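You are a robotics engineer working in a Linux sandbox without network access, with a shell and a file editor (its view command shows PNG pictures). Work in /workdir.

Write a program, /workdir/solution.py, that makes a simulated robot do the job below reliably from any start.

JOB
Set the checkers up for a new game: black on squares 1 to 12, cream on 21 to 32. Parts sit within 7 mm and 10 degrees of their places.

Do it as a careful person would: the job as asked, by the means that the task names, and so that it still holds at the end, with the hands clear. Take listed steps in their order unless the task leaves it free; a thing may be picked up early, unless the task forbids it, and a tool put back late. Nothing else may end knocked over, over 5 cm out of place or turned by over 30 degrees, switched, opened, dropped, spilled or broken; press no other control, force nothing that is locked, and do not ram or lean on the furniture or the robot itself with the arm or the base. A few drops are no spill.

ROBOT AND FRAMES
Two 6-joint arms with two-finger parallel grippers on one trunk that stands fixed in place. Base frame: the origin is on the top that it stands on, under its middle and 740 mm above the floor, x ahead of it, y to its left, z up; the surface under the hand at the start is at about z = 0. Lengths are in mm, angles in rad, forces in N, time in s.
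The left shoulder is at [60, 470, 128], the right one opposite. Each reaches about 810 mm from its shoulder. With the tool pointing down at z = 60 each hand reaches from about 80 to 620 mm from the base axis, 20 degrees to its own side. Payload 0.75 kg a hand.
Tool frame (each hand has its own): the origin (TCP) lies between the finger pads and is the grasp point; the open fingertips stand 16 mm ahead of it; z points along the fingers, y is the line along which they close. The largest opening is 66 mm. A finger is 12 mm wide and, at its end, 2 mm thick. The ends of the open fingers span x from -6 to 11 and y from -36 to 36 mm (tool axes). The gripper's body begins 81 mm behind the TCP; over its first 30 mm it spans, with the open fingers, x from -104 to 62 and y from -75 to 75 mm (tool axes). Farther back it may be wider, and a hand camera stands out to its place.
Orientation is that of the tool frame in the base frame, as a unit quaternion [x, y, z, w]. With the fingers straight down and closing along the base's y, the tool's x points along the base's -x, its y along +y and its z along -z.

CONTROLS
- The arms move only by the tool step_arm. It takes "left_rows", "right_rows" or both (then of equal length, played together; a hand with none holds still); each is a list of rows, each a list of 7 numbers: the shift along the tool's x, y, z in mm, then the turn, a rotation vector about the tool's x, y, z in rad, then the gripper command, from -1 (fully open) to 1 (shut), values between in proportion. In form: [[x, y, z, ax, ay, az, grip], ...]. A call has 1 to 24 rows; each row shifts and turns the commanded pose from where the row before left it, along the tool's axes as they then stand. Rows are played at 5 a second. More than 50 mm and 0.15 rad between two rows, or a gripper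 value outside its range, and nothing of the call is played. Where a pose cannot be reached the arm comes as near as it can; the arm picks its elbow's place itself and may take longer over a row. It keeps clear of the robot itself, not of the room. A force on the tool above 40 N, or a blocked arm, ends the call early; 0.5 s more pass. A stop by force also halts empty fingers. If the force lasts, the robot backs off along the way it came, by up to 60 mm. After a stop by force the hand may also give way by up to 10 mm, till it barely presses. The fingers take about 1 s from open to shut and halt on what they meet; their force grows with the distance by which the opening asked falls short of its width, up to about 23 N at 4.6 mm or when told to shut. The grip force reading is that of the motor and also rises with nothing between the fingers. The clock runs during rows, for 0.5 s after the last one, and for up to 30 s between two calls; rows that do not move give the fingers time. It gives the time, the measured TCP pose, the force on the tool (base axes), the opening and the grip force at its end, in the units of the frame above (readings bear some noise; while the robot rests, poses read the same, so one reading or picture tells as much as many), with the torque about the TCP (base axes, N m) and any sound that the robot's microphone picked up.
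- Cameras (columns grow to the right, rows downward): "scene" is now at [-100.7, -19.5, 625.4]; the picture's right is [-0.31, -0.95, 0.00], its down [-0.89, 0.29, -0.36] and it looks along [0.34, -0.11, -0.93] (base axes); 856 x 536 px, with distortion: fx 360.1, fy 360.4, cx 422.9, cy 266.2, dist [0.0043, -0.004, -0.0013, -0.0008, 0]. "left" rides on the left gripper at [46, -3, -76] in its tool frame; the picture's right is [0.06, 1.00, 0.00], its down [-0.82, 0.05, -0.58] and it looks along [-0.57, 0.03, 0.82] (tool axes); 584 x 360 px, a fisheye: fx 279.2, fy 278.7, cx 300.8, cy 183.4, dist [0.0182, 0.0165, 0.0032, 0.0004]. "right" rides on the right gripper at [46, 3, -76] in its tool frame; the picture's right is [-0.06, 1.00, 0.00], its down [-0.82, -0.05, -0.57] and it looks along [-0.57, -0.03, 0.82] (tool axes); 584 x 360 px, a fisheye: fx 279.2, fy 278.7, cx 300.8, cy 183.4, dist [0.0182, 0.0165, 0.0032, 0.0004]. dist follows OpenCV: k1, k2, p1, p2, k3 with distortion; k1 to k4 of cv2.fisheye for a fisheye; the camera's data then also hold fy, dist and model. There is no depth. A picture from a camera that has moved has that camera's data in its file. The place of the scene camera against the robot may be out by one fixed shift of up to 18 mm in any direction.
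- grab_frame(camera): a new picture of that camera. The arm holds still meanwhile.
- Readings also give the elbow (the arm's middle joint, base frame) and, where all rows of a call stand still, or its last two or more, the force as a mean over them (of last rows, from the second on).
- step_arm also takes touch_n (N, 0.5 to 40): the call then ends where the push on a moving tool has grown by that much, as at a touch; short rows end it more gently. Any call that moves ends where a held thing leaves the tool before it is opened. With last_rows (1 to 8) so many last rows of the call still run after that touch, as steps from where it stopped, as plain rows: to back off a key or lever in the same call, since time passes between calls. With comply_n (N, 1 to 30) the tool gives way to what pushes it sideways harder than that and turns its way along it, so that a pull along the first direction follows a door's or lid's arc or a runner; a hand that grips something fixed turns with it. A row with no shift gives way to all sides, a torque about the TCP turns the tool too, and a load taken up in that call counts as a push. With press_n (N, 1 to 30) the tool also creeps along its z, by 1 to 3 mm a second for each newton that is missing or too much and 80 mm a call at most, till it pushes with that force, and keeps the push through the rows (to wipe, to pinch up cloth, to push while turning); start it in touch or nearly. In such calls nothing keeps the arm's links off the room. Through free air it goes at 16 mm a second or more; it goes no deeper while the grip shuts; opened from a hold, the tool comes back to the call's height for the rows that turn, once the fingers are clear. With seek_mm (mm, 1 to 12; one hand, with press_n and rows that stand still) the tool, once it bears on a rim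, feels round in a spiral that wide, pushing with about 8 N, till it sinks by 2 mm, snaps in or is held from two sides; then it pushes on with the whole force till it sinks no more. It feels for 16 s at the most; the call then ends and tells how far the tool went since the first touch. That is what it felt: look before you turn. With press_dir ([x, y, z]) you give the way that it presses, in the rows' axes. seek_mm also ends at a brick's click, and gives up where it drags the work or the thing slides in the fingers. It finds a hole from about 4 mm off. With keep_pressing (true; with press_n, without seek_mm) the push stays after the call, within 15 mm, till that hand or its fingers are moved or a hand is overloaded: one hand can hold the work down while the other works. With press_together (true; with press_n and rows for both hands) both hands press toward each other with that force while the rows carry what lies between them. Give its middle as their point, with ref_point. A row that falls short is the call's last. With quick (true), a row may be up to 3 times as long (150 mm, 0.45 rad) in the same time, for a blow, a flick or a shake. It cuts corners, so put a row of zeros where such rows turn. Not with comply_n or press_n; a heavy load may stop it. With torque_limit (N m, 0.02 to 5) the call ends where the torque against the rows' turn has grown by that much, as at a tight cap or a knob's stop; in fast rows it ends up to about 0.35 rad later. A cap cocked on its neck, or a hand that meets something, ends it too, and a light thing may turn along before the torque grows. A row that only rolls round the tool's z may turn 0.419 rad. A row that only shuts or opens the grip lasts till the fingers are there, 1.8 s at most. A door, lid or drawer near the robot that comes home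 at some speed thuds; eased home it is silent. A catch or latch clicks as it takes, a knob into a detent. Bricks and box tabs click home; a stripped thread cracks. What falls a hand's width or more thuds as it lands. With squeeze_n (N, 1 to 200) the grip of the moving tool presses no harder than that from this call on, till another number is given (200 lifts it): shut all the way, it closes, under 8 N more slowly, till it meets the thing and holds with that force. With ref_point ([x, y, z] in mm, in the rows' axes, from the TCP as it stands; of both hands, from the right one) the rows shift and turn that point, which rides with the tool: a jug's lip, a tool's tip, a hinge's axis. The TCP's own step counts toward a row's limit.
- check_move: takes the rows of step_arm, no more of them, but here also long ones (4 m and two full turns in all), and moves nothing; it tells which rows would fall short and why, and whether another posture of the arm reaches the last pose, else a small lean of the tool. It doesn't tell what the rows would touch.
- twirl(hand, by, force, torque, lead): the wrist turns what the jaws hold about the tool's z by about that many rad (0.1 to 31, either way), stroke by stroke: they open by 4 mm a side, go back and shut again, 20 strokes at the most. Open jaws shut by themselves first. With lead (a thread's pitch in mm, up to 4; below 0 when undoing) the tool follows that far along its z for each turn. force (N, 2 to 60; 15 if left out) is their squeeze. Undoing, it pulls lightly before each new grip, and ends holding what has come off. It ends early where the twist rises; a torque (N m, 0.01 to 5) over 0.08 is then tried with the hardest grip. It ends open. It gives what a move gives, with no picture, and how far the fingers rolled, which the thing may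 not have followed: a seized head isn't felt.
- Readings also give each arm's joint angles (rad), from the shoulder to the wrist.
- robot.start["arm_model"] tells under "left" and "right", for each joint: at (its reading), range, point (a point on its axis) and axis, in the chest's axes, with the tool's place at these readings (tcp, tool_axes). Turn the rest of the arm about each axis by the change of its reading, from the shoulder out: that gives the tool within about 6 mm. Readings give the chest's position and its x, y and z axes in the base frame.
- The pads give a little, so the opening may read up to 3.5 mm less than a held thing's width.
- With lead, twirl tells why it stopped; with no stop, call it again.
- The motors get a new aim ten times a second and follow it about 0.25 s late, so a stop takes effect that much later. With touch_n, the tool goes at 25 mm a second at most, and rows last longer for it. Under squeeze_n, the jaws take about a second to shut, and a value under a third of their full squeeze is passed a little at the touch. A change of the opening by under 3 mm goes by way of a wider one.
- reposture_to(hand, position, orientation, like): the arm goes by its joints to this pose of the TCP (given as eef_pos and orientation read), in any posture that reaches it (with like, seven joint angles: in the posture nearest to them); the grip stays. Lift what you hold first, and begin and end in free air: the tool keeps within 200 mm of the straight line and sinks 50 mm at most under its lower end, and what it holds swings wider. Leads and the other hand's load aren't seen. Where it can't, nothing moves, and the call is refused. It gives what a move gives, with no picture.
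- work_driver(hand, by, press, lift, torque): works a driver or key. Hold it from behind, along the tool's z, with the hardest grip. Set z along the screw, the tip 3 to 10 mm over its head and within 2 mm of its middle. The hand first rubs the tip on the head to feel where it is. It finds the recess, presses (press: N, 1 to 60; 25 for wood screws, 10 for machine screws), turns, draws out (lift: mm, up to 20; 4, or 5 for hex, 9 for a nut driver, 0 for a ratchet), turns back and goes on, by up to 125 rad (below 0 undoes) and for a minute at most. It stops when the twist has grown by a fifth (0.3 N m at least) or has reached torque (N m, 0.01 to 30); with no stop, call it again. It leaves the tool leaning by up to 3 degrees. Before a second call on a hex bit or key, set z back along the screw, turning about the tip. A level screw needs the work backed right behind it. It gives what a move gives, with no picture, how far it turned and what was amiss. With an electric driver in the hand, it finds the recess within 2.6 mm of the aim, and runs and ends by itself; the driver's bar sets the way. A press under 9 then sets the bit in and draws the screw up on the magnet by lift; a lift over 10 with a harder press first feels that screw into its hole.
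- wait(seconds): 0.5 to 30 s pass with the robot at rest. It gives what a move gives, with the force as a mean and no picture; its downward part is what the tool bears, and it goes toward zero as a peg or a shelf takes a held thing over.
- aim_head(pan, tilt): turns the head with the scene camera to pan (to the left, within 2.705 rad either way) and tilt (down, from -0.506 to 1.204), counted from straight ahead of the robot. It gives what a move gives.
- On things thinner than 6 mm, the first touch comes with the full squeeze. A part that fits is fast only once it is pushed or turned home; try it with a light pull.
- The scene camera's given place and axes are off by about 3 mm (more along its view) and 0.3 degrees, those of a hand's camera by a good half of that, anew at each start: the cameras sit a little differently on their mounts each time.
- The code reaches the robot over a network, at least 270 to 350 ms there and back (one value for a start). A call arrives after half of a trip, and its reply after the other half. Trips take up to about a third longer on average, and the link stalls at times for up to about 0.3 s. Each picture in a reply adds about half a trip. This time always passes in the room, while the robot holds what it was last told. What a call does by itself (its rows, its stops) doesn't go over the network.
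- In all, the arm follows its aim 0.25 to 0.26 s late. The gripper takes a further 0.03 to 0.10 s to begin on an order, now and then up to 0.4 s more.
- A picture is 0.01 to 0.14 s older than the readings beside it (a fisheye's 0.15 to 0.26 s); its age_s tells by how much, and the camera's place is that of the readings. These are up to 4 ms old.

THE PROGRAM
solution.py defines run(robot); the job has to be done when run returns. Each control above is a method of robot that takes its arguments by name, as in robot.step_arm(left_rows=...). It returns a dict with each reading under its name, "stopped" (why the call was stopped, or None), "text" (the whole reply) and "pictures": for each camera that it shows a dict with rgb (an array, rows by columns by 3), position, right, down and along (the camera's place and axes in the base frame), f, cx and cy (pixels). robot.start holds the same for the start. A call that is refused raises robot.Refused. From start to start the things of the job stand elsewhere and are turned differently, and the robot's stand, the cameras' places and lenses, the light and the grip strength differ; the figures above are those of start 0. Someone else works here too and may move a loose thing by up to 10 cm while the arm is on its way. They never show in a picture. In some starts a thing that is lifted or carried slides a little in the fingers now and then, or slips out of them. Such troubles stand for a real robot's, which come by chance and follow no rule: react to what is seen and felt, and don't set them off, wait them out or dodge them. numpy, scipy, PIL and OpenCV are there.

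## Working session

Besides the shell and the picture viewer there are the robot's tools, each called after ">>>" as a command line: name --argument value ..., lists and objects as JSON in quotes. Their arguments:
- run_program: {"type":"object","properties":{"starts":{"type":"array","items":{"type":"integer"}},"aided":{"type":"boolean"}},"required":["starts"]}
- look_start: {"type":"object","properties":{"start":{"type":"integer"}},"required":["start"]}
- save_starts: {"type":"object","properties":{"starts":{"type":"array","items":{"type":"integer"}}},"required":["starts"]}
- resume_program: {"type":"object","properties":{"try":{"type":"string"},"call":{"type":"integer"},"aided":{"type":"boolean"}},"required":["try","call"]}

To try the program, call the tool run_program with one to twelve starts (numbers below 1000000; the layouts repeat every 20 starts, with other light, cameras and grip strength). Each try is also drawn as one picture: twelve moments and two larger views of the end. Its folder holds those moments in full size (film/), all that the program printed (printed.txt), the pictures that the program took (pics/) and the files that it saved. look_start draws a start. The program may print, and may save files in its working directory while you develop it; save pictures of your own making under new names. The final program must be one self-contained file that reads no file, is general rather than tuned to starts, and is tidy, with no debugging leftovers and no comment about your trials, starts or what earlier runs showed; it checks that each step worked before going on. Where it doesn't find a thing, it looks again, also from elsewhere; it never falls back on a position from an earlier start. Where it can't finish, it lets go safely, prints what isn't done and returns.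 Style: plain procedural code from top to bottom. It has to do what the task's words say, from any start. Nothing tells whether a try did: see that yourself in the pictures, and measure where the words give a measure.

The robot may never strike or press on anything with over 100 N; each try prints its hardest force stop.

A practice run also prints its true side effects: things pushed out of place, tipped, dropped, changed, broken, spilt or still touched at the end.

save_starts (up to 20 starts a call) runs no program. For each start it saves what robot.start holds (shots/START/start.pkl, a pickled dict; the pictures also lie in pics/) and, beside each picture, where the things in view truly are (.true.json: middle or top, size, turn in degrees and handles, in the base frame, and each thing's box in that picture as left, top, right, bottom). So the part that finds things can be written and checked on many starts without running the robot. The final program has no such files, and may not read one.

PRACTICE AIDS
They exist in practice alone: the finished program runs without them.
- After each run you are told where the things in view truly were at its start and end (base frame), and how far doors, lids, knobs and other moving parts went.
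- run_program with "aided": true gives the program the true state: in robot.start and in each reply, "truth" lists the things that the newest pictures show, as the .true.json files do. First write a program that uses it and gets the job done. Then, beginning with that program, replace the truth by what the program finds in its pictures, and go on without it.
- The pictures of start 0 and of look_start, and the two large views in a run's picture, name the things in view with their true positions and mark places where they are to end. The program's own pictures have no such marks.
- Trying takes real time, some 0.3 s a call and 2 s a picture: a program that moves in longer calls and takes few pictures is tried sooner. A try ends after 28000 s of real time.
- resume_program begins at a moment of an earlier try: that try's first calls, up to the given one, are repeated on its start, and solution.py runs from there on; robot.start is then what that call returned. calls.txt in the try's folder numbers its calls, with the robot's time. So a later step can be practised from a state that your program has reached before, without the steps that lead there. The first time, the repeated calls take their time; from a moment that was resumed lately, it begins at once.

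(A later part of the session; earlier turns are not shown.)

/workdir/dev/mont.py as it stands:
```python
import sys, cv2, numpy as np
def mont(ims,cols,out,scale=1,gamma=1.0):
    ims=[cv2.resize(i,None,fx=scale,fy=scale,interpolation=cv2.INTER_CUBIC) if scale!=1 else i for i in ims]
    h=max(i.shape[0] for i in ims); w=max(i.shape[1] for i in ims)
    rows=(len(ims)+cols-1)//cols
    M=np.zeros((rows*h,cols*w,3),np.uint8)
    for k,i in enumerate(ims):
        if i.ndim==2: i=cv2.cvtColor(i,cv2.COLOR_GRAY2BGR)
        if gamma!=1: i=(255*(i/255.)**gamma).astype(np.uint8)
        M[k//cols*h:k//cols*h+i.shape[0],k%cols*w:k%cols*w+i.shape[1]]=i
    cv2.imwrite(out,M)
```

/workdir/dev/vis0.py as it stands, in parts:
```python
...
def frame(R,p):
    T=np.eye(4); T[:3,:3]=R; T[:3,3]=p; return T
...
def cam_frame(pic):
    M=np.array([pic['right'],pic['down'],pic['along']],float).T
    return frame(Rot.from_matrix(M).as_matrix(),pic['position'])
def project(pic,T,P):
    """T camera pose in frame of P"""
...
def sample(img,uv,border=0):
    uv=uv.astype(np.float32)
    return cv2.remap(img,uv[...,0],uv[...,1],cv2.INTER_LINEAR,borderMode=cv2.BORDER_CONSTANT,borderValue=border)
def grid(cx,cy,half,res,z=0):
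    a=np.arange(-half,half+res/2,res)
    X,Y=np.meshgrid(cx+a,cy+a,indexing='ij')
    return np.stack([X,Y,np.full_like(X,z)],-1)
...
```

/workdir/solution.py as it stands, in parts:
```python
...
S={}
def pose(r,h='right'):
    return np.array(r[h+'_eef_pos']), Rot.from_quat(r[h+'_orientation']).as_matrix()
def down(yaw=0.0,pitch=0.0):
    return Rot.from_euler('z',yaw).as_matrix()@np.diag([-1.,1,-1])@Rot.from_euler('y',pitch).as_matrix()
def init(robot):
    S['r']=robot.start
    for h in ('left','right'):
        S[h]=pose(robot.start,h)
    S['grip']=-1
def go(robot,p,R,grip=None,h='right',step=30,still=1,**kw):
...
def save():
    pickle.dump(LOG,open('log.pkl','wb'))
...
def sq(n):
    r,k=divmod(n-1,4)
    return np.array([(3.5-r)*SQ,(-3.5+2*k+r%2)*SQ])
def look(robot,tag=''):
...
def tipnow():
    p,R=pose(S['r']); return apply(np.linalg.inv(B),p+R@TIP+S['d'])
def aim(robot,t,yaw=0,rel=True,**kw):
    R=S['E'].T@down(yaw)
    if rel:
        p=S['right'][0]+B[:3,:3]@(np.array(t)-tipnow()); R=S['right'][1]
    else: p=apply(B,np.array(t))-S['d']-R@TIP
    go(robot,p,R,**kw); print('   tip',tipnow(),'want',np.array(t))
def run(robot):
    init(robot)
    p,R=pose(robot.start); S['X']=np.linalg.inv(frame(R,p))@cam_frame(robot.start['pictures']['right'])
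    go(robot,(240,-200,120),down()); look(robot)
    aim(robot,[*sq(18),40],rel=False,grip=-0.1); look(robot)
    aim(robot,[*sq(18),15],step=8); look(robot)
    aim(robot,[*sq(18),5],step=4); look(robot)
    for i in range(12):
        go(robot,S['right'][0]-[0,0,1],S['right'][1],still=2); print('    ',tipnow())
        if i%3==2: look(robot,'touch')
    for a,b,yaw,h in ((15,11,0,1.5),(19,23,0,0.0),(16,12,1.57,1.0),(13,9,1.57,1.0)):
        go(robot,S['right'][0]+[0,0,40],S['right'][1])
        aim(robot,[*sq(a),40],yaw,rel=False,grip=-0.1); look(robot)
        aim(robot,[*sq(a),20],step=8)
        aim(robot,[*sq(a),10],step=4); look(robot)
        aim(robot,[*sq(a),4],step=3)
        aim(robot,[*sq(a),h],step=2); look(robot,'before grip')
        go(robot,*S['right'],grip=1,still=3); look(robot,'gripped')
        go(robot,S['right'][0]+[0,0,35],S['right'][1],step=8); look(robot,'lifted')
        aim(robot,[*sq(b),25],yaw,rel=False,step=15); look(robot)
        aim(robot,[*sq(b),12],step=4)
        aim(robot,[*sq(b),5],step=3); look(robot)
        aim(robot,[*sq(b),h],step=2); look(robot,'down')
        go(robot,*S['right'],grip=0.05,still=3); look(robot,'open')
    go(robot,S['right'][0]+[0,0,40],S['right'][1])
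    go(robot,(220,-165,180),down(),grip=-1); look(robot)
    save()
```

>>> run_program --starts '[11]'

```text
start 11: the program ran to its end; ended at 145 s after 115 calls; force stops 0; side effects: none; picture: runs/005_start11/film.png
truly, at the start (base frame, mm): checker middle [351.0, -262.0, 21.0], turned 4.0 degrees; checker middle [351.0, -206.0, 21.0], turned -68.0 degrees; checker middle [352.0, -151.0, 21.0], turned -33.0 degrees; checker middle [351.0, -95.0, 21.0], turned -170.0 degrees; checker middle [323.0, -178.0, 21.0], turned -28.0 degrees; checker middle [323.0, -123.0, 21.0], turned 18.0 degrees; checker middle [324.0, -68.0, 21.0], turned 91.0 degrees; checker middle [156.0, -234.0, 21.0], turned 104.0 degrees; checker middle [157.0, -178.0, 21.0], turned -132.0 degrees; checker middle [158.0, -123.0, 21.0], turned -86.0 degrees; checker middle [158.0, -68.0, 21.0], turned -5.0 degrees; checker middle [184.0, -262.0, 21.0], turned -61.0 degrees; checker middle [184.0, -151.0, 21.0], turned -107.0 degrees; checker middle [212.0, -178.0, 21.0], turned -17.0 degrees; checker middle [214.0, -68.0, 21.0], turned -79.0 degrees; checker middle [270.0, -234.0, 21.0], turned -128.0 degrees
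truly, at the end (base frame, mm): checker middle [344.0, -259.0, 21.0], turned 3.0 degrees; checker middle [345.0, -204.0, 21.0], turned -69.0 degrees; checker middle [347.0, -148.0, 21.0], turned -34.0 degrees; checker middle [349.0, -93.0, 21.0], turned -172.0 degrees; checker middle [319.0, -175.0, 21.0], turned -29.0 degrees; checker middle [320.0, -120.0, 21.0], turned 16.0 degrees; checker middle [322.0, -64.0, 21.0], turned 90.0 degrees; checker middle [150.0, -226.0, 21.0], turned 102.0 degrees; checker middle [153.0, -171.0, 21.0], turned -133.0 degrees; checker middle [155.0, -115.0, 21.0], turned -87.0 degrees; checker middle [156.0, -60.0, 21.0], turned -7.0 degrees; checker middle [177.0, -255.0, 21.0], turned -63.0 degrees; checker middle [180.0, -144.0, 21.0], turned -108.0 degrees; checker middle [208.0, -172.0, 21.0], turned -18.0 degrees; checker middle [212.0, -62.0, 21.0], turned -81.0 degrees; checker middle [289.0, -258.0, 21.0], turned -130.0 degrees
e 119.8 []
   tip [ 14.83 -69.16   9.87] want [ 13.88 -69.38  10.  ]
   look  tip [ 14.77 -68.68  10.08] d [-0.8   0.25 -0.1 ] tilt [ 0.43 -0.08]
cmd [ 266.6 -234.3   33.6] err [ 2.5 -0.1  4.7] rot [ 0.24 -0.44  0.05] F [1.1, 2.1, 2.3] None gap 35.7 0.0 None 122.0 []
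   tip [ 14.13 -69.41   4.2 ] want [ 13.88 -69.38   4.  ]
cmd [ 266.3 -234.2   30.4] err [ 2.5 -0.3  5.4] rot [ 0.24 -0.44  0.13] F [0.7, 0.9, 2.8] None gap 35.7 0.1 None 123.4 []
   tip [ 13.83 -69.52   1.7 ] want [ 13.88 -69.38   1.  ]
   look before grip tip [ 13.88 -68.92   1.51] d [-0.92  0.36 -0.4 ] tilt [ 0.4  -0.04]
cmd [ 266.3 -234.2   30.4] err [ 2.2 -0.5  4.3] rot [ 0.48 -0.37 -0.11] F [1.3, 1.7, 4.1] [1.46, 1.41, 3.58] gap 19.4 21.3 None 125.8 []
   look gripped tip [ 19.93 -67.56   0.74] d [ 5.59  1.71 -0.1 ] tilt [0.48 0.11]
cmd [ 266.3 -234.2   65.4] err [-2.9 -4.2 -5.2] rot [-0.79  0.64 -0.1 ] F [0.0, 0.6, -5.1] None gap 19.4 22.0 None 128.2 []
   look lifted tip [ 15.16 -72.11  25.72] d [ 5.98  1.43 -0.43] tilt [-0.55 -1.13]
cmd [ 289.8 -263.5   59.4] err [-0.2 -0.2 -1.1] rot [-0.57  0.43  0.06] F [5.3, 4.2, -1.5] None gap 19.4 21.1 None 130.4 []
   tip [ 41.32 -97.52  23.88] want [ 41.62 -97.12  25.  ]
   look  tip [ 42.03 -97.26  24.27] d [ 6.45  1.54 -0.19] tilt [-0.09 -0.9 ]
cmd [ 289.6 -263.2   47.3] err [1.7 0.8 5.1] rot [ 0.21 -0.41  0.06] F [1.7, 0.3, 2.9] None gap 19.4 20.9 None 132.7 []
   tip [ 43.71 -95.87  18.21] want [ 41.62 -97.12  12.  ]
cmd [ 287.5 -264.4   34.1] err [2.5 0.5 4.9] rot [ 0.21 -0.41  0.06] F [1.5, 0.8, 2.8] None gap 19.4 20.6 None 134.7 []
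   tip [ 42.42 -97.38   4.81] want [ 41.62 -97.12   5.  ]
   look  tip [ 42.29 -97.04   4.62] d [ 6.52  1.66 -0.14] tilt [ 0.46 -0.03]
cmd [ 286.7 -264.3   30.2] err [2.3 0.3 5. ] rot [ 0.21 -0.41  0.22] F [1.7, 1.5, 3.7] None gap 19.4 20.9 None 136.6 []
   tip [ 41.5  -97.36   1.06] want [ 41.62 -97.12   1.  ]
   look down tip [ 42.26 -97.17   0.98] d [ 6.99  1.4  -0.3 ] tilt [ 0.49 -0.01]
cmd [ 286.7 -264.3   30.2] err [2.1 0.9 4.2] rot [ 0.37 -0.42  0.22] F [1.4, 1.2, 2.7] [0.72, 0.99, 3.24] gap 31.3 0.1 None 138.9 []
   look open tip [ 41.79 -96.61   0.37] d [ 6.79  1.42 -0.17] tilt [0.41 0.18]
cmd [ 286.7 -264.3   70.2] err [-3.6 -3.7 -5.6] rot [-0.63  0.84  0.23] F [1.2, 0.0, -6.0] None gap 31.3 0.1 None 140.9 []
cmd [ 220. -165.  180.] err [-1.6 -4.  -0.8] rot [-0.34  0.    0.11] F [-2.0, -5.4, -3.0] None gap 65.7 0.0 None 144.5 []
   look  tip [-27.83  -3.83 145.44] d [8.22 0.66 0.15] tilt [1.42 0.48]
```

```bash
cd /workdir; cut -c1-170 runs/005_start11/printed.txt | head -130; python3 - <<'E'
import sys; sys.path.insert(0,'dev')
from mont import *
import pickle
L=pickle.load(open('runs/005_start11/log.pkl','rb'))
ims=[l['pic']['rgb'][0:230,150:450,::-1] for l in L]
print(len(ims))
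mont(ims[8:44],9,'/tmp/a.png',gamma=0.7,scale=0.72)
mont(ims[35:44],3,'/tmp/b.png',gamma=0.7,scale=2)
E
```

```text
cmd [ 240. -200.  120.] err [2.3 0.2 4.5] rot [ 0.23 -0.34  0.23] F [-0.4, 0.6, 4.3] None gap 66.0 0.1 None 3.0 []
   look  tip [ -8.68 -29.28  90.53] d [3.21 6.14 0.26] tilt [1.7  0.74]
cmd [ 237.4 -212.3   73.7] err [2.  1.2 4. ] rot [ 0.19 -0.52  0.25] F [0.8, 1.5, 3.0] None gap 36.0 0.1 None 5.2 []
   tip [-11.7  -40.33  43.96] want [-13.88 -41.62  40.  ]
   look  tip [-12.33 -41.21  43.49] d [2.59 5.76 0.17] tilt [0.48 0.36]
cmd [ 235.8 -213.2   44.9] err [2.9 1.3 4. ] rot [ 0.08 -0.52  0.14] F [0.9, 1.2, 2.9] None gap 36.0 0.1 None 7.6 []
   tip [-13.01 -41.54  15.07] want [-13.88 -41.62  15.  ]
   look  tip [-13.35 -42.13  14.83] d [2.22 5.65 0.04] tilt [0.44 0.34]
cmd [ 235.3 -213.2   34.9] err [3.6 1.1 4.2] rot [ 0.19 -0.52  0.14] F [1.5, 1.0, 3.6] None gap 36.0 0.0 None 9.7 []
   tip [-13.18 -41.82   5.14] want [-13.88 -41.62   5.  ]
   look  tip [-13.52 -41.93   5.07] d [ 2.26  5.73 -0.03] tilt [0.4  0.32]
cmd [ 235.3 -213.2   33.9] err [3.1 1.  4. ] rot [ 0.08 -0.52  0.14] F [0.9, 0.8, 2.8] [0.4, 0.8, 3.21] gap 36.0 0.1 None 11.6 []
     [-13.64 -41.88   3.88]
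cmd [ 235.3 -213.2   32.9] err [3.4 1.2 3.1] rot [ 0.08 -0.52  0.14] F [1.7, 2.0, 3.6] [0.93, 1.17, 3.2] gap 36.0 0.1 None 13.0 []
     [-13.34 -41.67   1.98]
cmd [ 235.3 -213.2   31.9] err [3.2 1.1 3.5] rot [ 0.08 -0.41  0.14] F [0.7, 0.0, 3.0] [0.68, 0.64, 3.03] gap 36.0 0.0 None 14.4 []
     [-13.57 -41.77   1.38]
   look touch tip [-13.77 -41.89   1.48] d [2.24 5.7  0.2 ] tilt [0.33 0.29]
cmd [ 235.3 -213.2   30.9] err [3.  1.  3.9] rot [ 0.08 -0.52  0.14] F [0.9, 0.1, 4.4] [0.85, 1.42, 3.14] gap 36.0 0.0 None 16.4 []
     [-13.76 -41.9    1.  ]
cmd [ 235.3 -213.2   29.9] err [3.  0.9 4.1] rot [ 0.08 -0.41  0.14] F [0.6, 0.5, 8.6] [0.58, 0.94, 7.01] gap 36.2 0.1 None 17.8 []
     [-13.79 -42.     0.2 ]
cmd [ 235.3 -213.2   28.9] err [3.  1.1 5.1] rot [ 0.19 -0.52  0.14] F [0.4, -0.6, 12.9] [-0.6, -0.6, 12.64] gap 36.0 0.8 None 19.2 []
     [-13.76 -41.77   0.2 ]
   look touch tip [-14.06 -42.05   0.17] d [ 2.03  6.   -0.02] tilt [0.43 0.38]
cmd [ 235.3 -213.2   27.9] err [3.  1.2 6.1] rot [ 0.19 -0.52  0.14] F [-0.6, -1.0, 16.2] [-0.95, -1.34, 15.03] gap 36.4 0.3 None 21.1 []
     [-13.97 -41.38  -0.02]
cmd [ 235.3 -213.2   26.9] err [3.  1.3 7.1] rot [ 0.31 -0.53  0.14] F [-0.2, -1.6, 18.0] [-1.13, -0.85, 18.27] gap 36.7 1.4 None 22.5 []
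     [-13.97 -41.25  -0.02]
cmd [ 235.3 -213.2   25.9] err [3.  1.4 8.1] rot [ 0.31 -0.53  0.14] F [-1.5, -2.4, 20.1] [-1.52, -1.91, 20.93] gap 37.3 1.9 None 24.0 []
     [-13.97 -41.15  -0.02]
   look touch tip [-14.05 -41.65   0.22] d [2.12 5.51 0.09] tilt [0.51 0.55]
cmd [ 235.3 -213.2   24.9] err [3.1 1.3 9.3] rot [ 0.3  -0.64  0.02] F [-2.2, -3.7, 25.0] [-2.26, -2.87, 24.31] gap 37.2 3.1 None 25.9 []
     [-13.75 -41.74   0.29]
cmd [ 235.3 -213.2   23.9] err [ 3.1  1.4 10.3] rot [ 0.42 -0.64  0.02] F [-3.6, -4.8, 27.7] [-3.17, -3.73, 28.12] gap 37.3 3.3 None 27.3 []
     [-13.75 -41.61   0.29]
cmd [ 235.3 -213.2   22.9] err [ 3.1  1.5 11.3] rot [ 0.42 -0.64  0.02] F [-3.9, -4.6, 31.4] [-4.13, -4.83, 31.49] gap 37.9 3.7 None 28.7 []
     [-13.75 -41.51   0.29]
   look touch tip [-14.04 -41.36   0.33] d [1.95 5.77 0.22] tilt [0.52 0.66]
cmd [ 235.3 -213.2   62.9] err [-1.3 -4.7 -6.5] rot [-1.16  0.54  0.03] F [0.4, -0.2, -4.7] None gap 36.0 0.0 None 30.6 []
cmd [ 266.9 -128.9   73.8] err [-0.4 -2.7 -0.7] rot [-0.23  0.06  0.33] F [-2.8, -6.3, -1.0] None gap 36.0 0.1 None 32.4 []
   tip [13.52 38.81 39.33] want [13.88 41.62 40.  ]
   look  tip [14.49 38.88 39.26] d [2.93 6.24 0.21] tilt [-0.01 -0.28]
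cmd [ 266.2 -126.5   54.5] err [2.9 0.2 4. ] rot [ 0.22 -0.3   0.33] F [1.2, 1.4, 2.9] None gap 36.0 0.1 None 34.5 []
   tip [17.17 44.73 24.72] want [13.88 41.62 20.  ]
cmd [ 262.9 -129.6   39.7] err [ 3.1 -0.1  3.9] rot [ 0.22 -0.3   0.33] F [-0.2, 0.7, 3.5] None gap 36.0 0.1 None 36.3 []
   tip [14.09 41.31  9.82] want [13.88 41.62 10.  ]
   look  tip [13.7  41.15  9.99] d [2.86 6.33 0.36] tilt [0.23 0.24]
cmd [ 262.8 -129.4   33.8] err [2.8 0.1 3.9] rot [ 0.22 -0.3   0.33] F [0.8, 1.2, 3.1] None gap 36.0 0.0 None 38.2 []
   tip [13.61 41.79  4.06] want [13.88 41.62  4.  ]
cmd [ 263.1 -129.5   31.2] err [2.5 0.6 4. ] rot [ 0.22 -0.3   0.33] F [0.6, 0.6, 2.3] None gap 36.0 0.0 None 39.6 []
   tip [13.61 42.19  1.56] want [13.88 41.62  1.5 ]
   look before grip tip [13.25 41.63  1.36] d [2.44 6.06 0.29] tilt [0.2 0.3]
cmd [ 263.1 -129.5   31.2] err [ 2.9 -0.1  2.5] rot [ 0.21 -0.53 -0.25] F [1.2, 2.5, 5.4] [1.21, 1.62, 3.58] gap 19.8 20.8 None 42.2 []
   look gripped tip [13.64 37.46  0.21] d [2.5  2.6  0.27] tilt [0.43 0.37]
cmd [ 263.1 -129.5   66.2] err [ -1.2  -4.6 -10.4] rot [-1.37  0.32 -0.12] F [-0.3, 0.4, -4.7] None gap 19.8 20.4 None 44.7 []
   look lifted tip [ 9.82 32.69 22.16] d [ 3.21  2.57 -0.14] tilt [-0.53 -1.21]
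cmd [ 293.1 -153.5   59.1] err [-0.9  1.1 -2.9] rot [-0.71  0.34 -0.42] F [3.2, 5.3, 0.4] None gap 19.8 20.9 None 46.9 []
   tip [40.59 14.81 22.07] want [41.62 13.88 25.  ]
   look  tip [39.96 13.81 22.38] d [ 2.45  1.87 -0.05] tilt [-0.04 -0.85]
cmd [ 294.9 -153.8   49. ] err [0.4 1.5 4.2] rot [ 0.08 -0.25 -0.31] F [0.5, 2.0, 2.9] None gap 19.8 20.9 None 49.0 []
   tip [43.11 14.45 19.15] want [41.62 13.88 12.  ]
cmd [ 293.4 -154.4   34.8] err [1.6 1.  4.6] rot [-0.04 -0.25 -0.19] F [0.9, 1.1, 2.7] None gap 19.8 20.6 None 51.0 []
   tip [42.81 13.32  5.35] want [41.62 13.88  5.  ]
   look  tip [42.34 13.38  5.67] d [2.38 1.92 0.09] tilt [ 0.5  -0.09]
cmd [ 292.3 -153.8   30.8] err [2.2 0.3 4.4] rot [-0.04 -0.37 -0.19] F [1.1, 1.5, 3.7] None gap 19.8 20.3 None 53.1 []
   tip [42.27 13.26  1.29] want [41.62 13.88  1.5 ]
   look down tip [42.3  13.17  1.44] d [2.42 2.41 0.25] tilt [ 0.48 -0.07]
cmd [ 292.3 -153.8   30.8] err [ 2.  -0.2  3.2] rot [ 0.08 -0.37 -0.08] F [2.3, 2.3, 4.3] [1.65, 1.58, 2.4] gap 31.9 0.1 None 55.7 []
   look open tip [41.96 12.87  0.18] d [2.57 1.93 0.36] tilt [ 0.56 -0.05]
cmd [ 292.3 -153.8   70.8] err [-1.5 -4.7 -9.5] rot [-1.5   0.82 -0.07] F [0.4, 0.6, -4.1] None gap 31.9 0.2 None 57.6 []
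cmd [ 238.3 -152.6   73.6] err [ 1.7 -0.6 -4.4] rot [-1.22  0.25  0.39] F [4.7, 7.5, 0.0] None gap 36.5 0.0 None 59.0 []
   tip [-12.27  12.95  35.57] want [-13.88  13.88  40.  ]
   look  tip [-11.37  14.13  35.42] d [3.2  3.3  0.22] tilt [-0.29 -1.07]
cmd [ 236.1 -153.    58.2] err [ 2.4 -0.1  2.8] rot [-0.21 -0.46  0.26] F [1.3, 1.2, 2.2] None gap 36.5 0.0 None 60.9 []
   tip [-12.95  14.7   27.22] want [-13.88  13.88  20.  ]
cmd [ 235.2 -153.9   41. ] err [ 2.9 -0.   4.2] rot [-0.09 -0.47  0.26] F [1.2, 0.5, 2.5] None gap 36.5 0.0 None 62.9 []
   tip [-13.34  13.93  11.42] want [-13.88  13.88  10.  ]
   look  tip [-13.63  13.92  11.71] d [2.99 3.49 0.54] tilt [0.35 0.16]
cmd [ 234.9 -154.1   33.2] err [3.3 0.  5.1] rot [-0.09 -0.58  0.26] F [0.8, 0.8, 3.6] None gap 36.5 0.0 None 65.0 []
   tip [-13.43  13.93   4.84] want [-13.88  13.88   4.  ]
cmd [ 234.4 -154.2   28.4] err [ 3.6 -0.1  5.4] rot [ 0.02 -0.58  0.26] F [0.4, 0.8, 10.2] None gap 37.0 0.2 None 66.6 []
   tip [-13.63  13.76   0.34] want [-13.88  13.88   0.  ]
   look before grip tip [-14.13  13.6    0.23] d [2.6  3.22 0.42] tilt [0.42 0.24]
cmd [ 234.4 -154.2   28.4] err [3.8 0.9 5.2] rot [ 0.36 -0.59  0.26] F [2.4, 0.9, 10.4] [1.38, 1.49, 9.51] gap 19.7 21.0 None 69.2 []
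   look gripped tip [-14.28   9.42   0.27] d [ 2.4  -1.5   0.24] tilt [0.45 0.54]
cmd [ 234.4 -154.2   63.4] err [-0.  -4.5 -8. ] rot [-1.33  0.37  0.39] F [0.7, -0.4, -4.5] None gap 19.7 21.1 None 71.7 []
   look lifted tip [-17.64   3.66  21.71] d [ 2.92 -1.68  0.15] tilt [-0.54 -1.14]
cmd [ 210.3 -121.    58.8] err [ 0.1 -3.4 -0.1] rot [-0.45 -0.13  0.15] F [-2.4, -6.1, -0.9] None gap 19.7 20.6 None 73.9 []
   tip [-41.51  38.12  24.86] want [-41.62  41.62  25.  ]
   look  tip [-41.85  38.81  25.4 ] d [ 2.82 -0.85  0.45] tilt [ 0.19 -0.15]
cmd [ 210.4 -118.4   45.7] err [ 1.4 -1.8  2. ] rot [-0.34 -0.24  0.04] F [-0.3, -0.9, 2.7] None gap 19.7 21.3 None 76.2 []
   tip [-40.21  43.19  14.16] want [-41.62  41.62  12.  ]
cmd [ 208.9 -119.9   36.5] err [ 2.  -0.7  3.1] rot [-0.11 -0.36  0.03] F [0.0, 0.7, 2.1] None gap 19.7 21.4 None 78.0 []
   tip [-41.08  42.85   6.05] want [-41.62  41.62   5.  ]
   look  tip [-41.73  42.56   6.36] d [ 2.35 -0.82  0.6 ] tilt [0.41 0.17]
cmd [ 208.8 -121.2   30.3] err [ 1.7 -0.2  3.5] rot [ 0.11 -0.49  0.03] F [-0.4, 1.0, 3.3] None gap 19.7 20.4 None 80.3 []
   tip [-41.91  42.14   0.4 ] want [-41.62  41.62   0.  ]
   look down tip [-41.99  42.3    0.66] d [ 2.2  -0.54  0.66] tilt [0.44 0.33]
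cmd [ 208.8 -121.2   30.3] err [1.7 0.9 3.4] rot [ 0.34 -0.49 -0.08] F [1.3, 2.7, 5.9] [0.98, 2.69, 6.2] gap 31.5 0.2 None 82.7 []
   look open tip [-41.94  45.74   0.41] d [2.6  1.81 0.72] tilt [0.53 0.57]
cmd [ 208.8 -121.2   70.3] err [-1.2 -4.8 -8.5] rot [-1.58  0.48  0.04] F [0.1, -0.6, -4.7] None gap 31.8 0.1 None 84.6 []
cmd [266.5 -69.3  73.3] err [-1.3 -3.  -0.6] rot [-0.65 -0.12 -0.01] F [-3.7, -6.3, 0.0] None gap 35.6 0.1 None 88.4 []
   tip [12.6  93.94 39.43] want [13.88 97.12 40.  ]
   look  tip [12.19 94.47 39.09] d [ 2.04  2.13 -0.  ] tilt [ 0.06 -0.76]
cmd [268.4 -66.5  54.6] err [-0.4 -0.6  2.9] rot [-0.33 -0.29  0.15] F [-0.4, 0.1, 2.4] None gap 35.6 0.1 None 90.5 []
   tip [14.86 99.57 23.5 ] want [13.88 97.12 20.  ]
cmd [267.4 -68.9  41.1] err [0.4 0.2 3.6] rot [-0.01 -0.46  0.15] F [1.2, 2.5, 3.4] None gap 35.6 0.0 None 92.3 []
   tip [14.71 98.06 10.7 ] want [13.88 97.12 10.  ]
   look  tip [14.73 98.41 11.22] d [1.81 2.2  0.26] tilt [ 0.4  -0.13]
cmd [266.8 -69.9  34.1] err [0.7 0.3 4.7] rot [-0.01 -0.46  0.15] F [0.9, 1.5, 2.7] None gap 35.6 0.1 None 94.5 []
   tip [14.18 97.22  5.07] want [13.88 97.12  4.  ]
cmd [266.5 -70.   30. ] err [0.9 0.2 3.6] rot [-0.01 -0.46  0.15] F [0.3, 0.3, 3.7] None gap 35.6 0.1 None 96.0 []
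   tip [14.09 97.02 -0.13] want [13.88 97.12  1.  ]
   look before grip tip [14.14 97.26  0.17] d [1.9  2.05 0.41] tilt [ 0.42 -0.08]
cmd [266.5 -70.   30. ] err [0.2 0.5 3.3] rot [-0.   -0.3   0.31] F [0.0, 1.1, 7.0] [-0.23, 0.53, 5.82] gap 19.9 21.4 None 98.4 []
   look gripped tip [11.45 97.33  0.02] d [0.04 1.87 0.5 ] tilt [0.22 0.02]
cmd [266.5 -70.   65. ] err [ -2.6  -4.8 -13.3] rot [-1.76  0.72  0.24] F [0.4, 0.5, -5.1] None gap 19.9 20.6 None 100.9 []
   look lifted tip [ 9.   91.31 18.1 ] d [0.14 1.61 0.19] tilt [-0.74 -1.85]
cmd [296.5 -97.   58.8] err [-0.5 -1.  -8.7] rot [-1.15  0.85  0.04] F [4.7, 8.8, -1.6] None gap 19.9 21.1 None 103.1 []
   tip [40.86 68.08 16.31] want [41.62 69.38 25.  ]
   look  tip [40.96 68.12 16.22] d [ 0.09  1.39 -0.11] tilt [-0.64 -1.5 ]
cmd [297.4 -95.5  54.8] err [-0.6 -1.3 -4.3] rot [-0.83  0.52  0.12] F [2.0, 3.5, 0.1] None gap 19.9 21.7 None 105.0 []
   tip [41.7  69.16 16.4 ] want [41.62 69.38 12.  ]
cmd [297.3 -95.3  43.4] err [0.6 0.1 3.3] rot [-0.03  0.01  0.03] F [0.3, 1.4, 2.3] None gap 19.9 21.0 None 106.8 []
   tip [42.93 70.99 12.59] want [41.62 69.38  5.  ]
   look  tip [42.99 71.13 13.02] d [-0.05  1.14 -0.09] tilt [ 0.28 -0.19]
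cmd [296.1 -96.7  31.8] err [ 0.8 -0.2  5.1] rot [ 0.04 -0.07  0.03] F [0.4, 1.7, 3.7] None gap 19.9 21.0 None 109.5 []
   tip [41.83 69.06  2.82] want [41.62 69.38  1.  ]
   look down tip [42.09 69.61  2.97] d [-0.13  1.29  0.29] tilt [ 0.31 -0.17]
45
```

View /tmp/b.png

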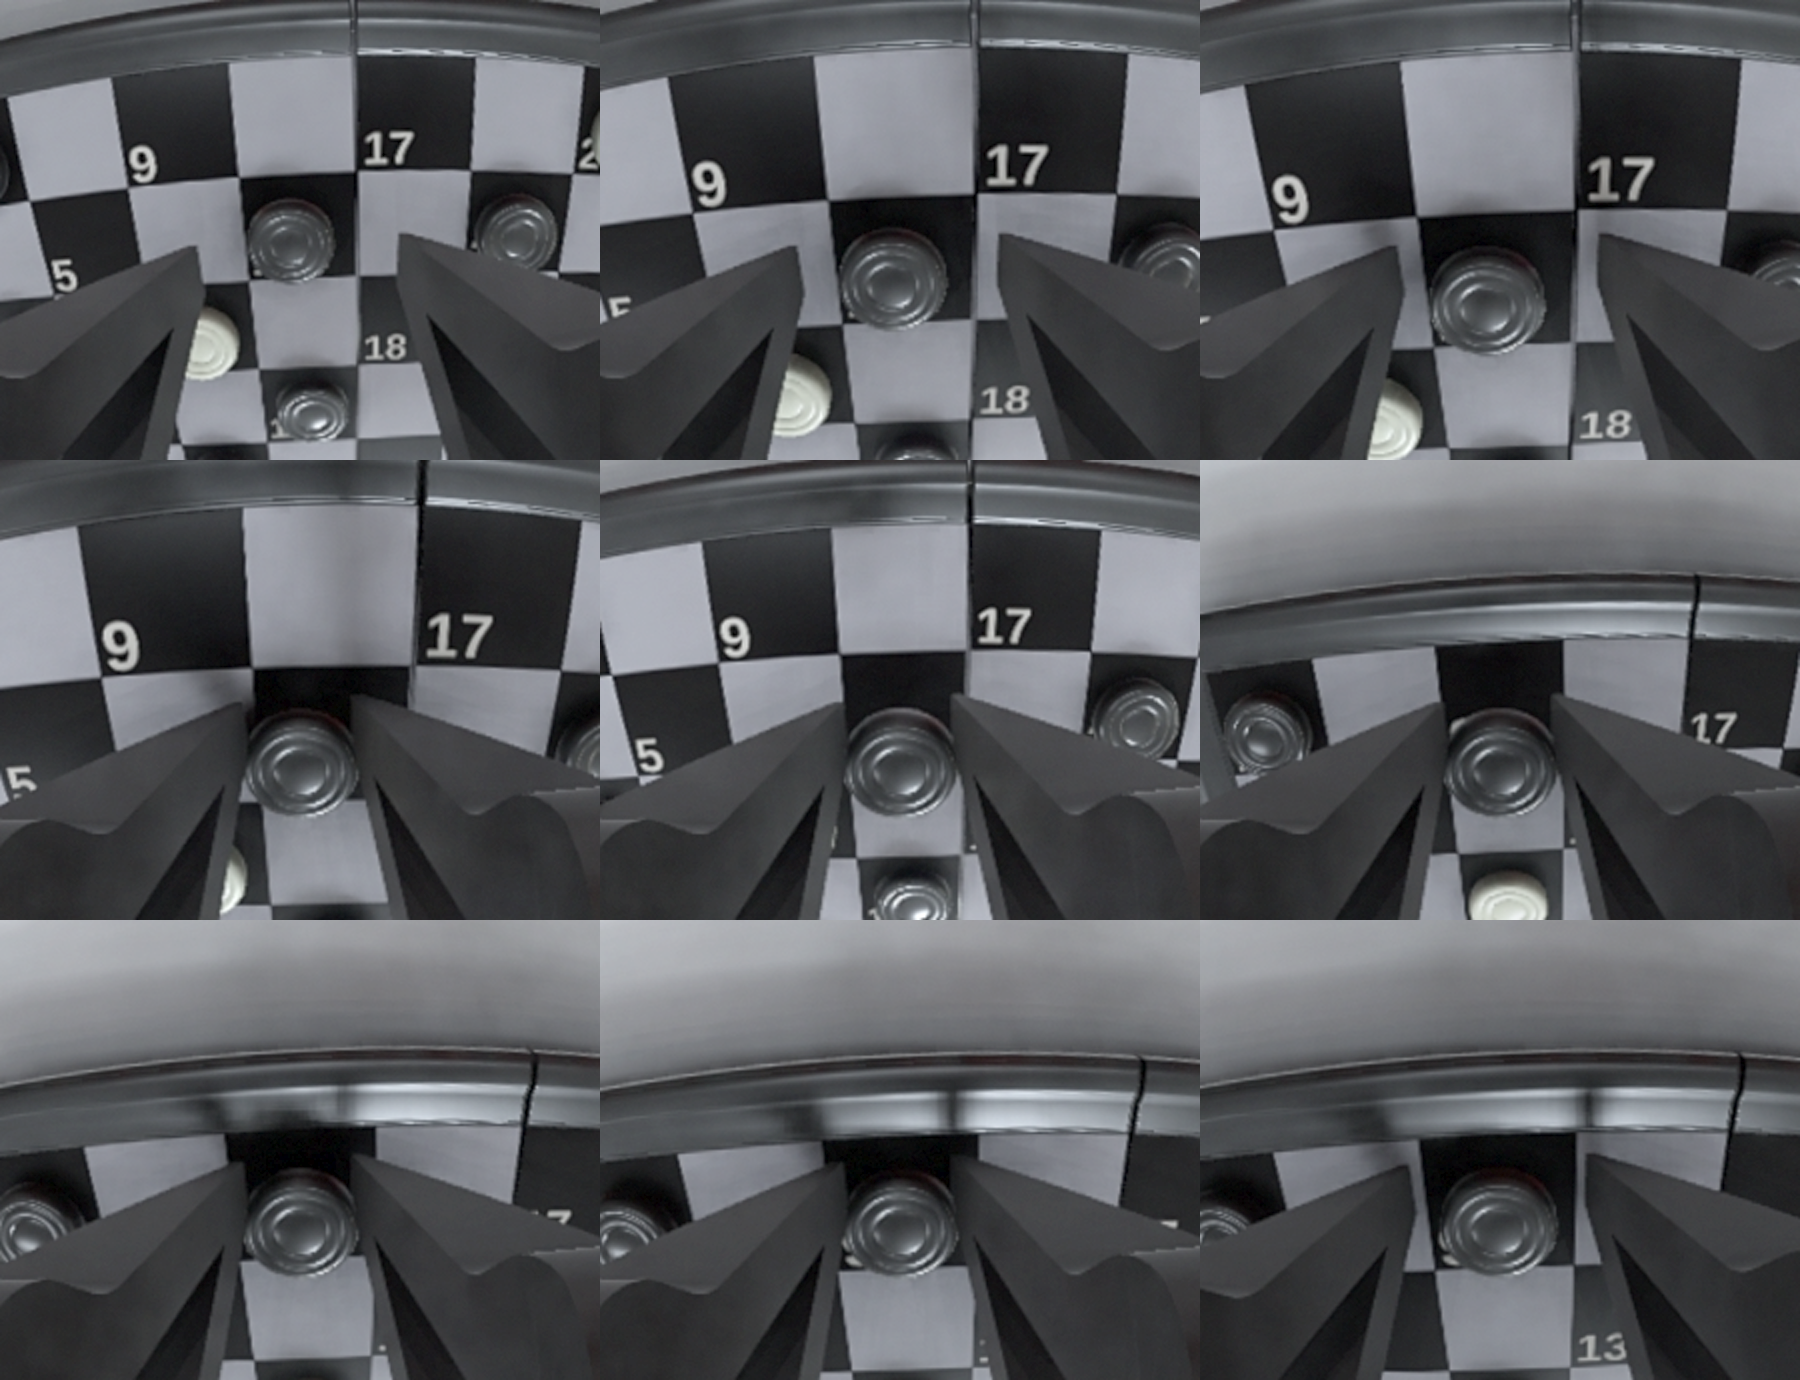

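```bash
cd /workdir; python3 - <<'E'
import sys; sys.path.insert(0,'dev')
from vis0 import *; from mont import *
import pickle
np.set_printoptions(suppress=True,precision=2,linewidth=200)
ims=[]
for i in range(20):
    s=pickle.load(open(f'shots/{i}/start.pkl','rb'))
    pic=s['pictures']['right']
    tool=frame(Rot.from_quat(s['right_orientation']).as_matrix(),s['right_eef_pos'])
    X=np.linalg.inv(tool)@cam_frame(pic)
    print(i,X[:3,3],X[:3,2],s['right_finger_gap'],pic['cx'],pic['cy'],pic['f'])
    # rectify onto tip plane in tool frame
    G=grid(0,0,45,0.2,16)[125:325]
    im=sample(pic['rgb'][...,::-1].copy(),project(pic,X,G))
    im=(255*(im/255.)**0.5).astype(np.uint8)
    for x in (-5,0,5,10):
        r=int((x+45)/0.2-125); im[r,::4]=(0,0,255)
    for y in (-33,33):
        c=int((y+45)/0.2); im[::4,c]=(0,0,255)
    ims.append(im[::-1])
mont(ims,4,'/tmp/a.png')
E
```

```text
0 [ 46.36   2.69 -76.25] [-0.57 -0.03  0.82] 65.9 300.8 183.4 279.2
1 [ 46.68   2.76 -76.06] [-0.57 -0.03  0.82] 65.9 300.8 183.4 279.2
2 [ 45.96   2.88 -76.07] [-0.57 -0.04  0.82] 66.0 300.8 183.4 279.2
3 [ 46.07   2.29 -76.07] [-0.57 -0.03  0.82] 65.9 300.8 183.4 279.2
4 [ 45.96   2.83 -76.16] [-0.57 -0.04  0.82] 65.9 300.8 183.4 279.2
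5 [ 46.71   2.79 -76.04] [-0.57 -0.03  0.82] 65.8 300.8 183.4 279.2
6 [ 46.07   2.89 -76.36] [-0.57 -0.03  0.82] 66.0 300.8 183.4 279.2
7 [ 46.92   2.5  -76.24] [-0.57 -0.03  0.82] 65.7 300.8 183.4 279.2
8 [ 46.96   2.49 -76.04] [-0.57 -0.03  0.82] 66.1 300.8 183.4 279.2
9 [ 46.66   2.25 -76.14] [-0.57 -0.04  0.82] 65.9 300.8 183.4 279.2
10 [ 46.57   2.9  -75.95] [-0.57 -0.03  0.82] 66.0 300.8 183.4 279.2
11 [ 46.65   3.18 -75.96] [-0.57 -0.03  0.82] 66.0 300.8 183.4 279.2
12 [ 46.32   2.85 -76.16] [-0.57 -0.03  0.82] 65.9 300.8 183.4 279.2
13 [ 46.45   2.47 -76.06] [-0.57 -0.04  0.82] 66.0 300.8 183.4 279.2
14 [ 46.16   3.35 -75.84] [-0.57 -0.04  0.82] 65.9 300.8 183.4 279.2
15 [ 47.01   2.84 -75.86] [-0.58 -0.03  0.82] 66.0 300.8 183.4 279.2
16 [ 46.62   2.59 -76.26] [-0.57 -0.03  0.82] 66.1 300.8 183.4 279.2
17 [ 46.71   3.2  -75.84] [-0.57 -0.03  0.82] 65.9 300.8 183.4 279.2
18 [ 46.61   3.03 -75.97] [-0.57 -0.04  0.82] 66.0 300.8 183.4 279.2
19 [ 46.22   2.39 -76.06] [-0.57 -0.03  0.82] 65.7 300.8 183.4 279.2
```

View /tmp/a.png

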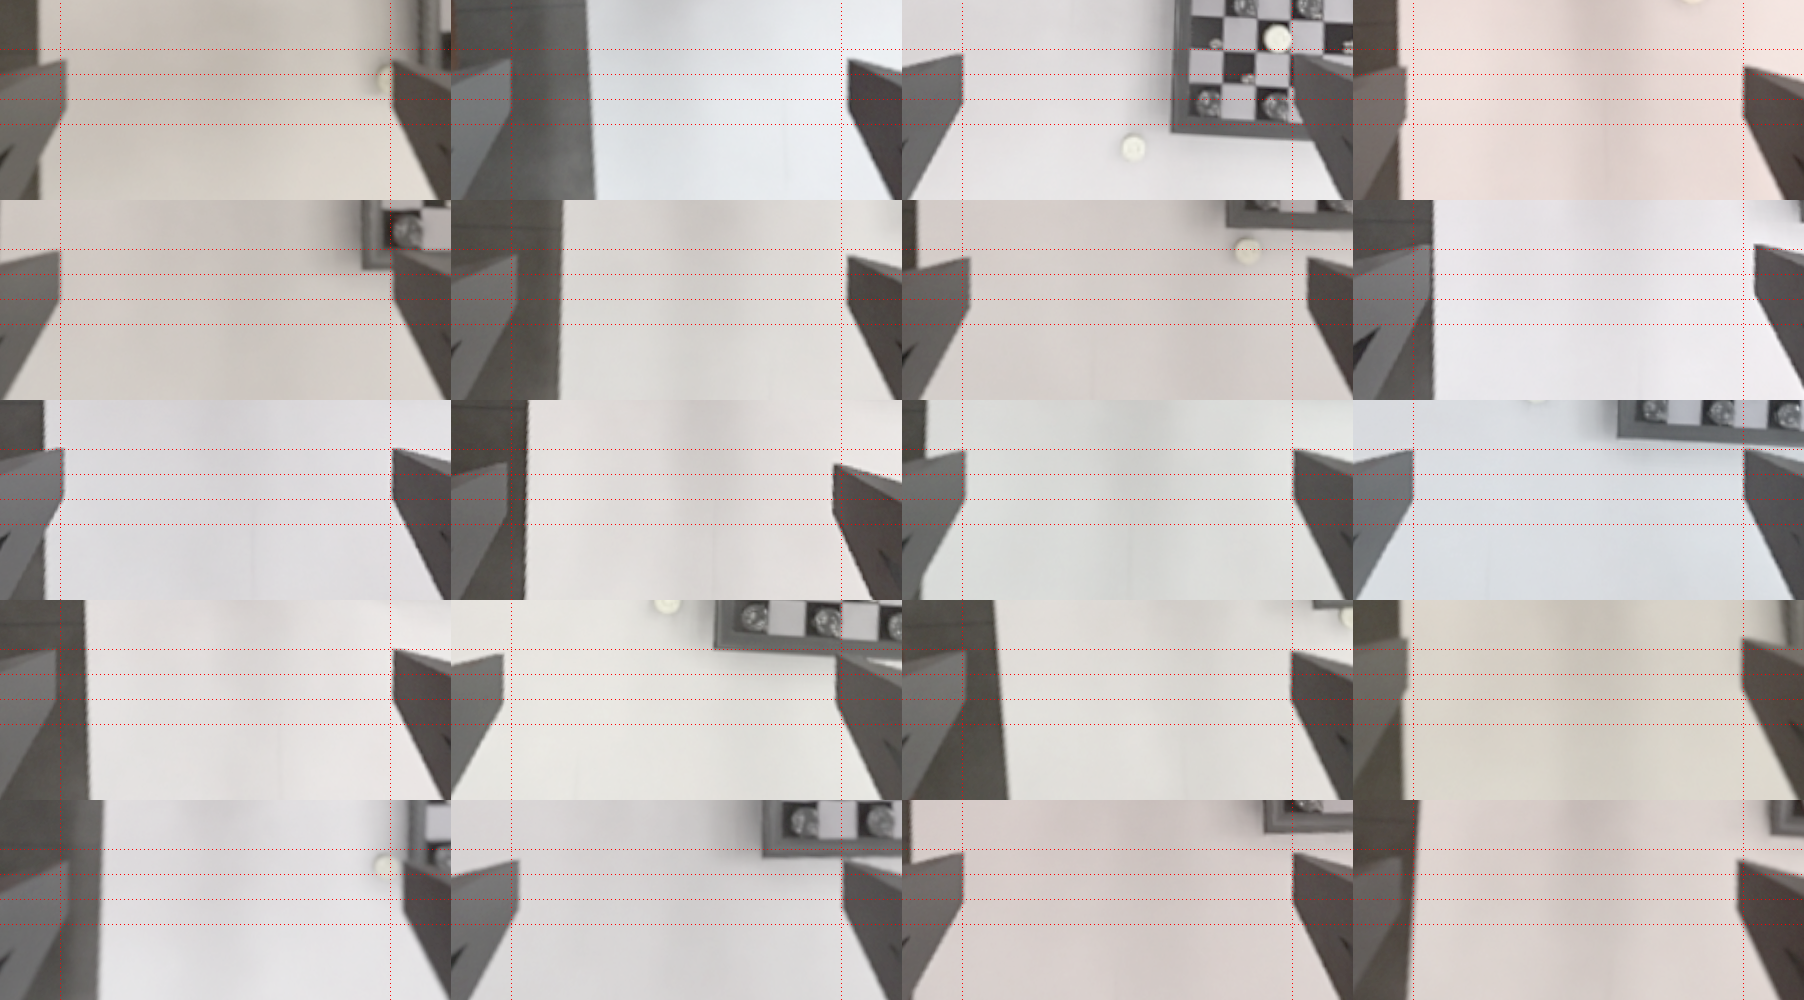

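```bash
cd /workdir; python3 - <<'E'
s=open('solution.py').read()
s=s[:s.index('def run(robot)')]
open('dev/exp_base.py','w').write(s)
s+='''
def z(robot,tag):
    print('      ',tag,tipnow(),S['r']['right_joint angles'])
def run(robot):
    init(robot)
    p,R=pose(robot.start); S['X']=np.linalg.inv(frame(R,p))@cam_frame(robot.start['pictures']['right'])
    go(robot,(240,-200,120),down()); look(robot)
    for n in (18,12,28):
        aim(robot,[*sq(n),50],rel=False,grip=-0.1); look(robot)
        aim(robot,[*sq(n),30],step=8)
        aim(robot,[*sq(n),20],step=4); z(robot,'arrived')
        for i in range(3):
            S['r']=robot.wait(seconds=1); z(robot,'wait')
        go(robot,*S['right'],still=4); z(robot,'still')
        go(robot,*S['right'],grip=0.35,still=0); z(robot,'close')
        go(robot,*S['right'],grip=-0.1,still=0); z(robot,'open')
        for i in range(8):
            go(robot,S['right'][0]-[0,0,0.6],S['right'][1],still=0); z(robot,'down')
        go(robot,*S['right'],grip=0.35,still=0); z(robot,'close')
        go(robot,*S['right'],grip=-0.1,still=0); z(robot,'open')
        go(robot,S['right'][0]-[0,0,4],S['right'][1],still=0,step=1); z(robot,'down')
        go(robot,S['right'][0]+[0,0,2],S['right'][1],still=0); z(robot,'relax')
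        go(robot,*S['right'],grip=0.35,still=0); z(robot,'close')
        go(robot,*S['right'],grip=-0.1,still=0); z(robot,'open')
        for i in range(10):
            go(robot,S['right'][0]+[0,0,1.5],S['right'][1],still=0); z(robot,'up')
        go(robot,S['right'][0]+[0,0,30],S['right'][1])
    save()
'''
open('solution.py','w').write(s)
E
```

```text
(no output)
```

>>> run_program --starts '[7]'

```text
start 7: the program ran to its end; ended at 135 s after 107 calls; force stops 0; side effects: none; picture: runs/006_start7/film.png
truly, at the start (base frame, mm): checker middle [351.0, -312.0, 21.0], turned 4.0 degrees; checker middle [351.0, -256.0, 21.0], turned -68.0 degrees; checker middle [352.0, -201.0, 21.0], turned -33.0 degrees; checker middle [351.0, -145.0, 21.0], turned -170.0 degrees; checker middle [323.0, -228.0, 21.0], turned -28.0 degrees; checker middle [323.0, -173.0, 21.0], turned 18.0 degrees; checker middle [324.0, -118.0, 21.0], turned 91.0 degrees; checker middle [156.0, -284.0, 21.0], turned 104.0 degrees; checker middle [157.0, -228.0, 21.0], turned -132.0 degrees; checker middle [158.0, -173.0, 21.0], turned -86.0 degrees; checker middle [158.0, -118.0, 21.0], turned -5.0 degrees; checker middle [184.0, -312.0, 21.0], turned -61.0 degrees; checker middle [184.0, -201.0, 21.0], turned -107.0 degrees; checker middle [212.0, -228.0, 21.0], turned -17.0 degrees; checker middle [214.0, -118.0, 21.0], turned -79.0 degrees; checker middle [270.0, -284.0, 21.0], turned -128.0 degrees
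truly, at the end (base frame, mm): checker middle [351.0, -256.0, 21.0], turned -68.0 degrees; checker middle [351.0, -145.0, 21.0], turned -170.0 degrees; checker middle [323.0, -228.0, 21.0], turned -28.0 degrees; checker middle [324.0, -118.0, 21.0], turned 91.0 degrees; checker middle [156.0, -284.0, 21.0], turned 104.0 degrees; checker middle [157.0, -228.0, 21.0], turned -132.0 degrees; checker middle [158.0, -173.0, 21.0], turned -86.0 degrees; checker middle [158.0, -118.0, 21.0], turned -5.0 degrees; checker middle [184.0, -312.0, 21.0], turned -61.0 degrees; checker middle [184.0, -201.0, 21.0], turned -107.0 degrees; checker middle [212.0, -228.0, 21.0], turned -17.0 degrees; checker middle [214.0, -118.0, 21.0], turned -79.0 degrees; checker middle [270.0, -284.0, 21.0], turned -128.0 degrees; checker middle [267.0, -231.0, 21.0], turned -180.0 degrees; checker middle [213.0, -284.0, 21.0], turned 162.0 degrees; checker middle [270.0, -118.0, 21.0], turned 14.0 degrees
.44, 0.88, 0.85] gap 21.2 0.1 None 122.0 []
       close [-68.6   69.24  13.34] [1.243, 0.279, 0.0, 1.829, 0.023, 1.045, 1.234]
cmd [183.4 -92.9  48. ] err [ 0.2 -1.9 -1.4] rot [-0.44 -0.83  0.08] F [0.6, 0.6, 1.6] [0.36, 1.15, 0.94] gap 36.1 0.0 None 123.3 []
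       open [-68.9   69.24  13.24] [1.243, 0.279, 0.0, 1.831, 0.023, 1.045, 1.234]
cmd [183.4 -92.9  49.5] err [ 0.1 -2.4 -3. ] rot [-0.67 -0.71  0.09] F [-0.9, -0.9, -0.2] None gap 36.1 0.0 None 124.3 []
       up [-69.03  68.67  13.14] [1.243, 0.279, 0.0, 1.831, 0.023, 1.047, 1.234]
cmd [183.4 -92.9  51. ] err [-0.1 -3.6 -4.6] rot [-0.79 -0.71  0.09] F [-0.3, 0.1, -0.4] None gap 36.1 0.0 None 125.4 []
       up [-69.22  67.44  13.04] [1.243, 0.279, 0.0, 1.831, 0.023, 1.052, 1.234]
cmd [183.4 -92.9  52.5] err [-0.5 -4.6 -5.9] rot [-1.13 -0.48  0.09] F [-1.0, -3.0, -1.9] None gap 36.1 0.1 None 126.4 []
       up [-69.68  66.34  13.24] [1.243, 0.279, 0.0, 1.831, 0.023, 1.059, 1.234]
cmd [183.4 -92.9  54. ] err [-0.7 -5.1 -7.2] rot [-1.25 -0.48  0.1 ] F [-0.8, -3.3, -2.7] None gap 36.1 0.0 None 127.4 []
       up [-69.88  65.81  13.44] [1.243, 0.279, 0.0, 1.829, 0.023, 1.063, 1.234]
cmd [183.4 -92.9  55.5] err [-0.8 -5.7 -8.2] rot [-1.47 -0.37  0.1 ] F [-0.6, 0.1, -2.8] None gap 36.1 0.1 None 128.5 []
       up [-70.01  65.14  13.95] [1.243, 0.279, 0.0, 1.829, 0.023, 1.066, 1.234]
cmd [183.4 -92.9  57. ] err [-1.  -6.  -9.4] rot [-1.59 -0.37  0.22] F [-0.6, -1.4, -3.6] None gap 36.1 0.1 None 129.6 []
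       up [-70.2   64.81  14.25] [1.243, 0.279, 0.0, 1.827, 0.023, 1.07, 1.234]
cmd [183.4 -92.9  58.5] err [ -1.2  -6.4 -10.5] rot [-1.82 -0.25  0.11] F [-1.0, -0.5, -4.6] None gap 36.1 0.0 None 130.7 []
       up [-70.43  64.34  14.65] [1.243, 0.278, 0.0, 1.826, 0.023, 1.075, 1.234]
cmd [183.4 -92.9  60. ] err [ -1.   -5.9 -10.7] rot [-1.82 -0.25  0.11] F [-0.3, -0.3, -3.7] None gap 36.1 0.1 None 131.7 []
       up [-70.24  64.85  15.95] [1.243, 0.278, 0.0, 1.822, 0.023, 1.079, 1.234]
cmd [183.4 -92.9  61.5] err [ -0.9  -6.3 -11.8] rot [-2.04 -0.14  0.22] F [0.6, 0.3, -4.3] None gap 36.1 0.0 None 132.7 []
       up [-70.16  64.38  16.35] [1.243, 0.278, 0.0, 1.82, 0.023, 1.084, 1.234]
cmd [183.4 -92.9  63. ] err [ -0.9  -6.2 -12.4] rot [-2.04 -0.25  0.22] F [0.0, 1.6, -4.5] None gap 36.1 0.1 None 133.8 []
       up [-70.13  64.48  17.25] [1.243, 0.276, 0.0, 1.82, 0.023, 1.087, 1.234]
cmd [183.4 -92.9  93. ] err [ -3.1  -6.4 -12.2] rot [-2.05 -0.14  0.11] F [0.6, 1.0, -4.2] None gap 36.1 0.0 None 135.0 []
```

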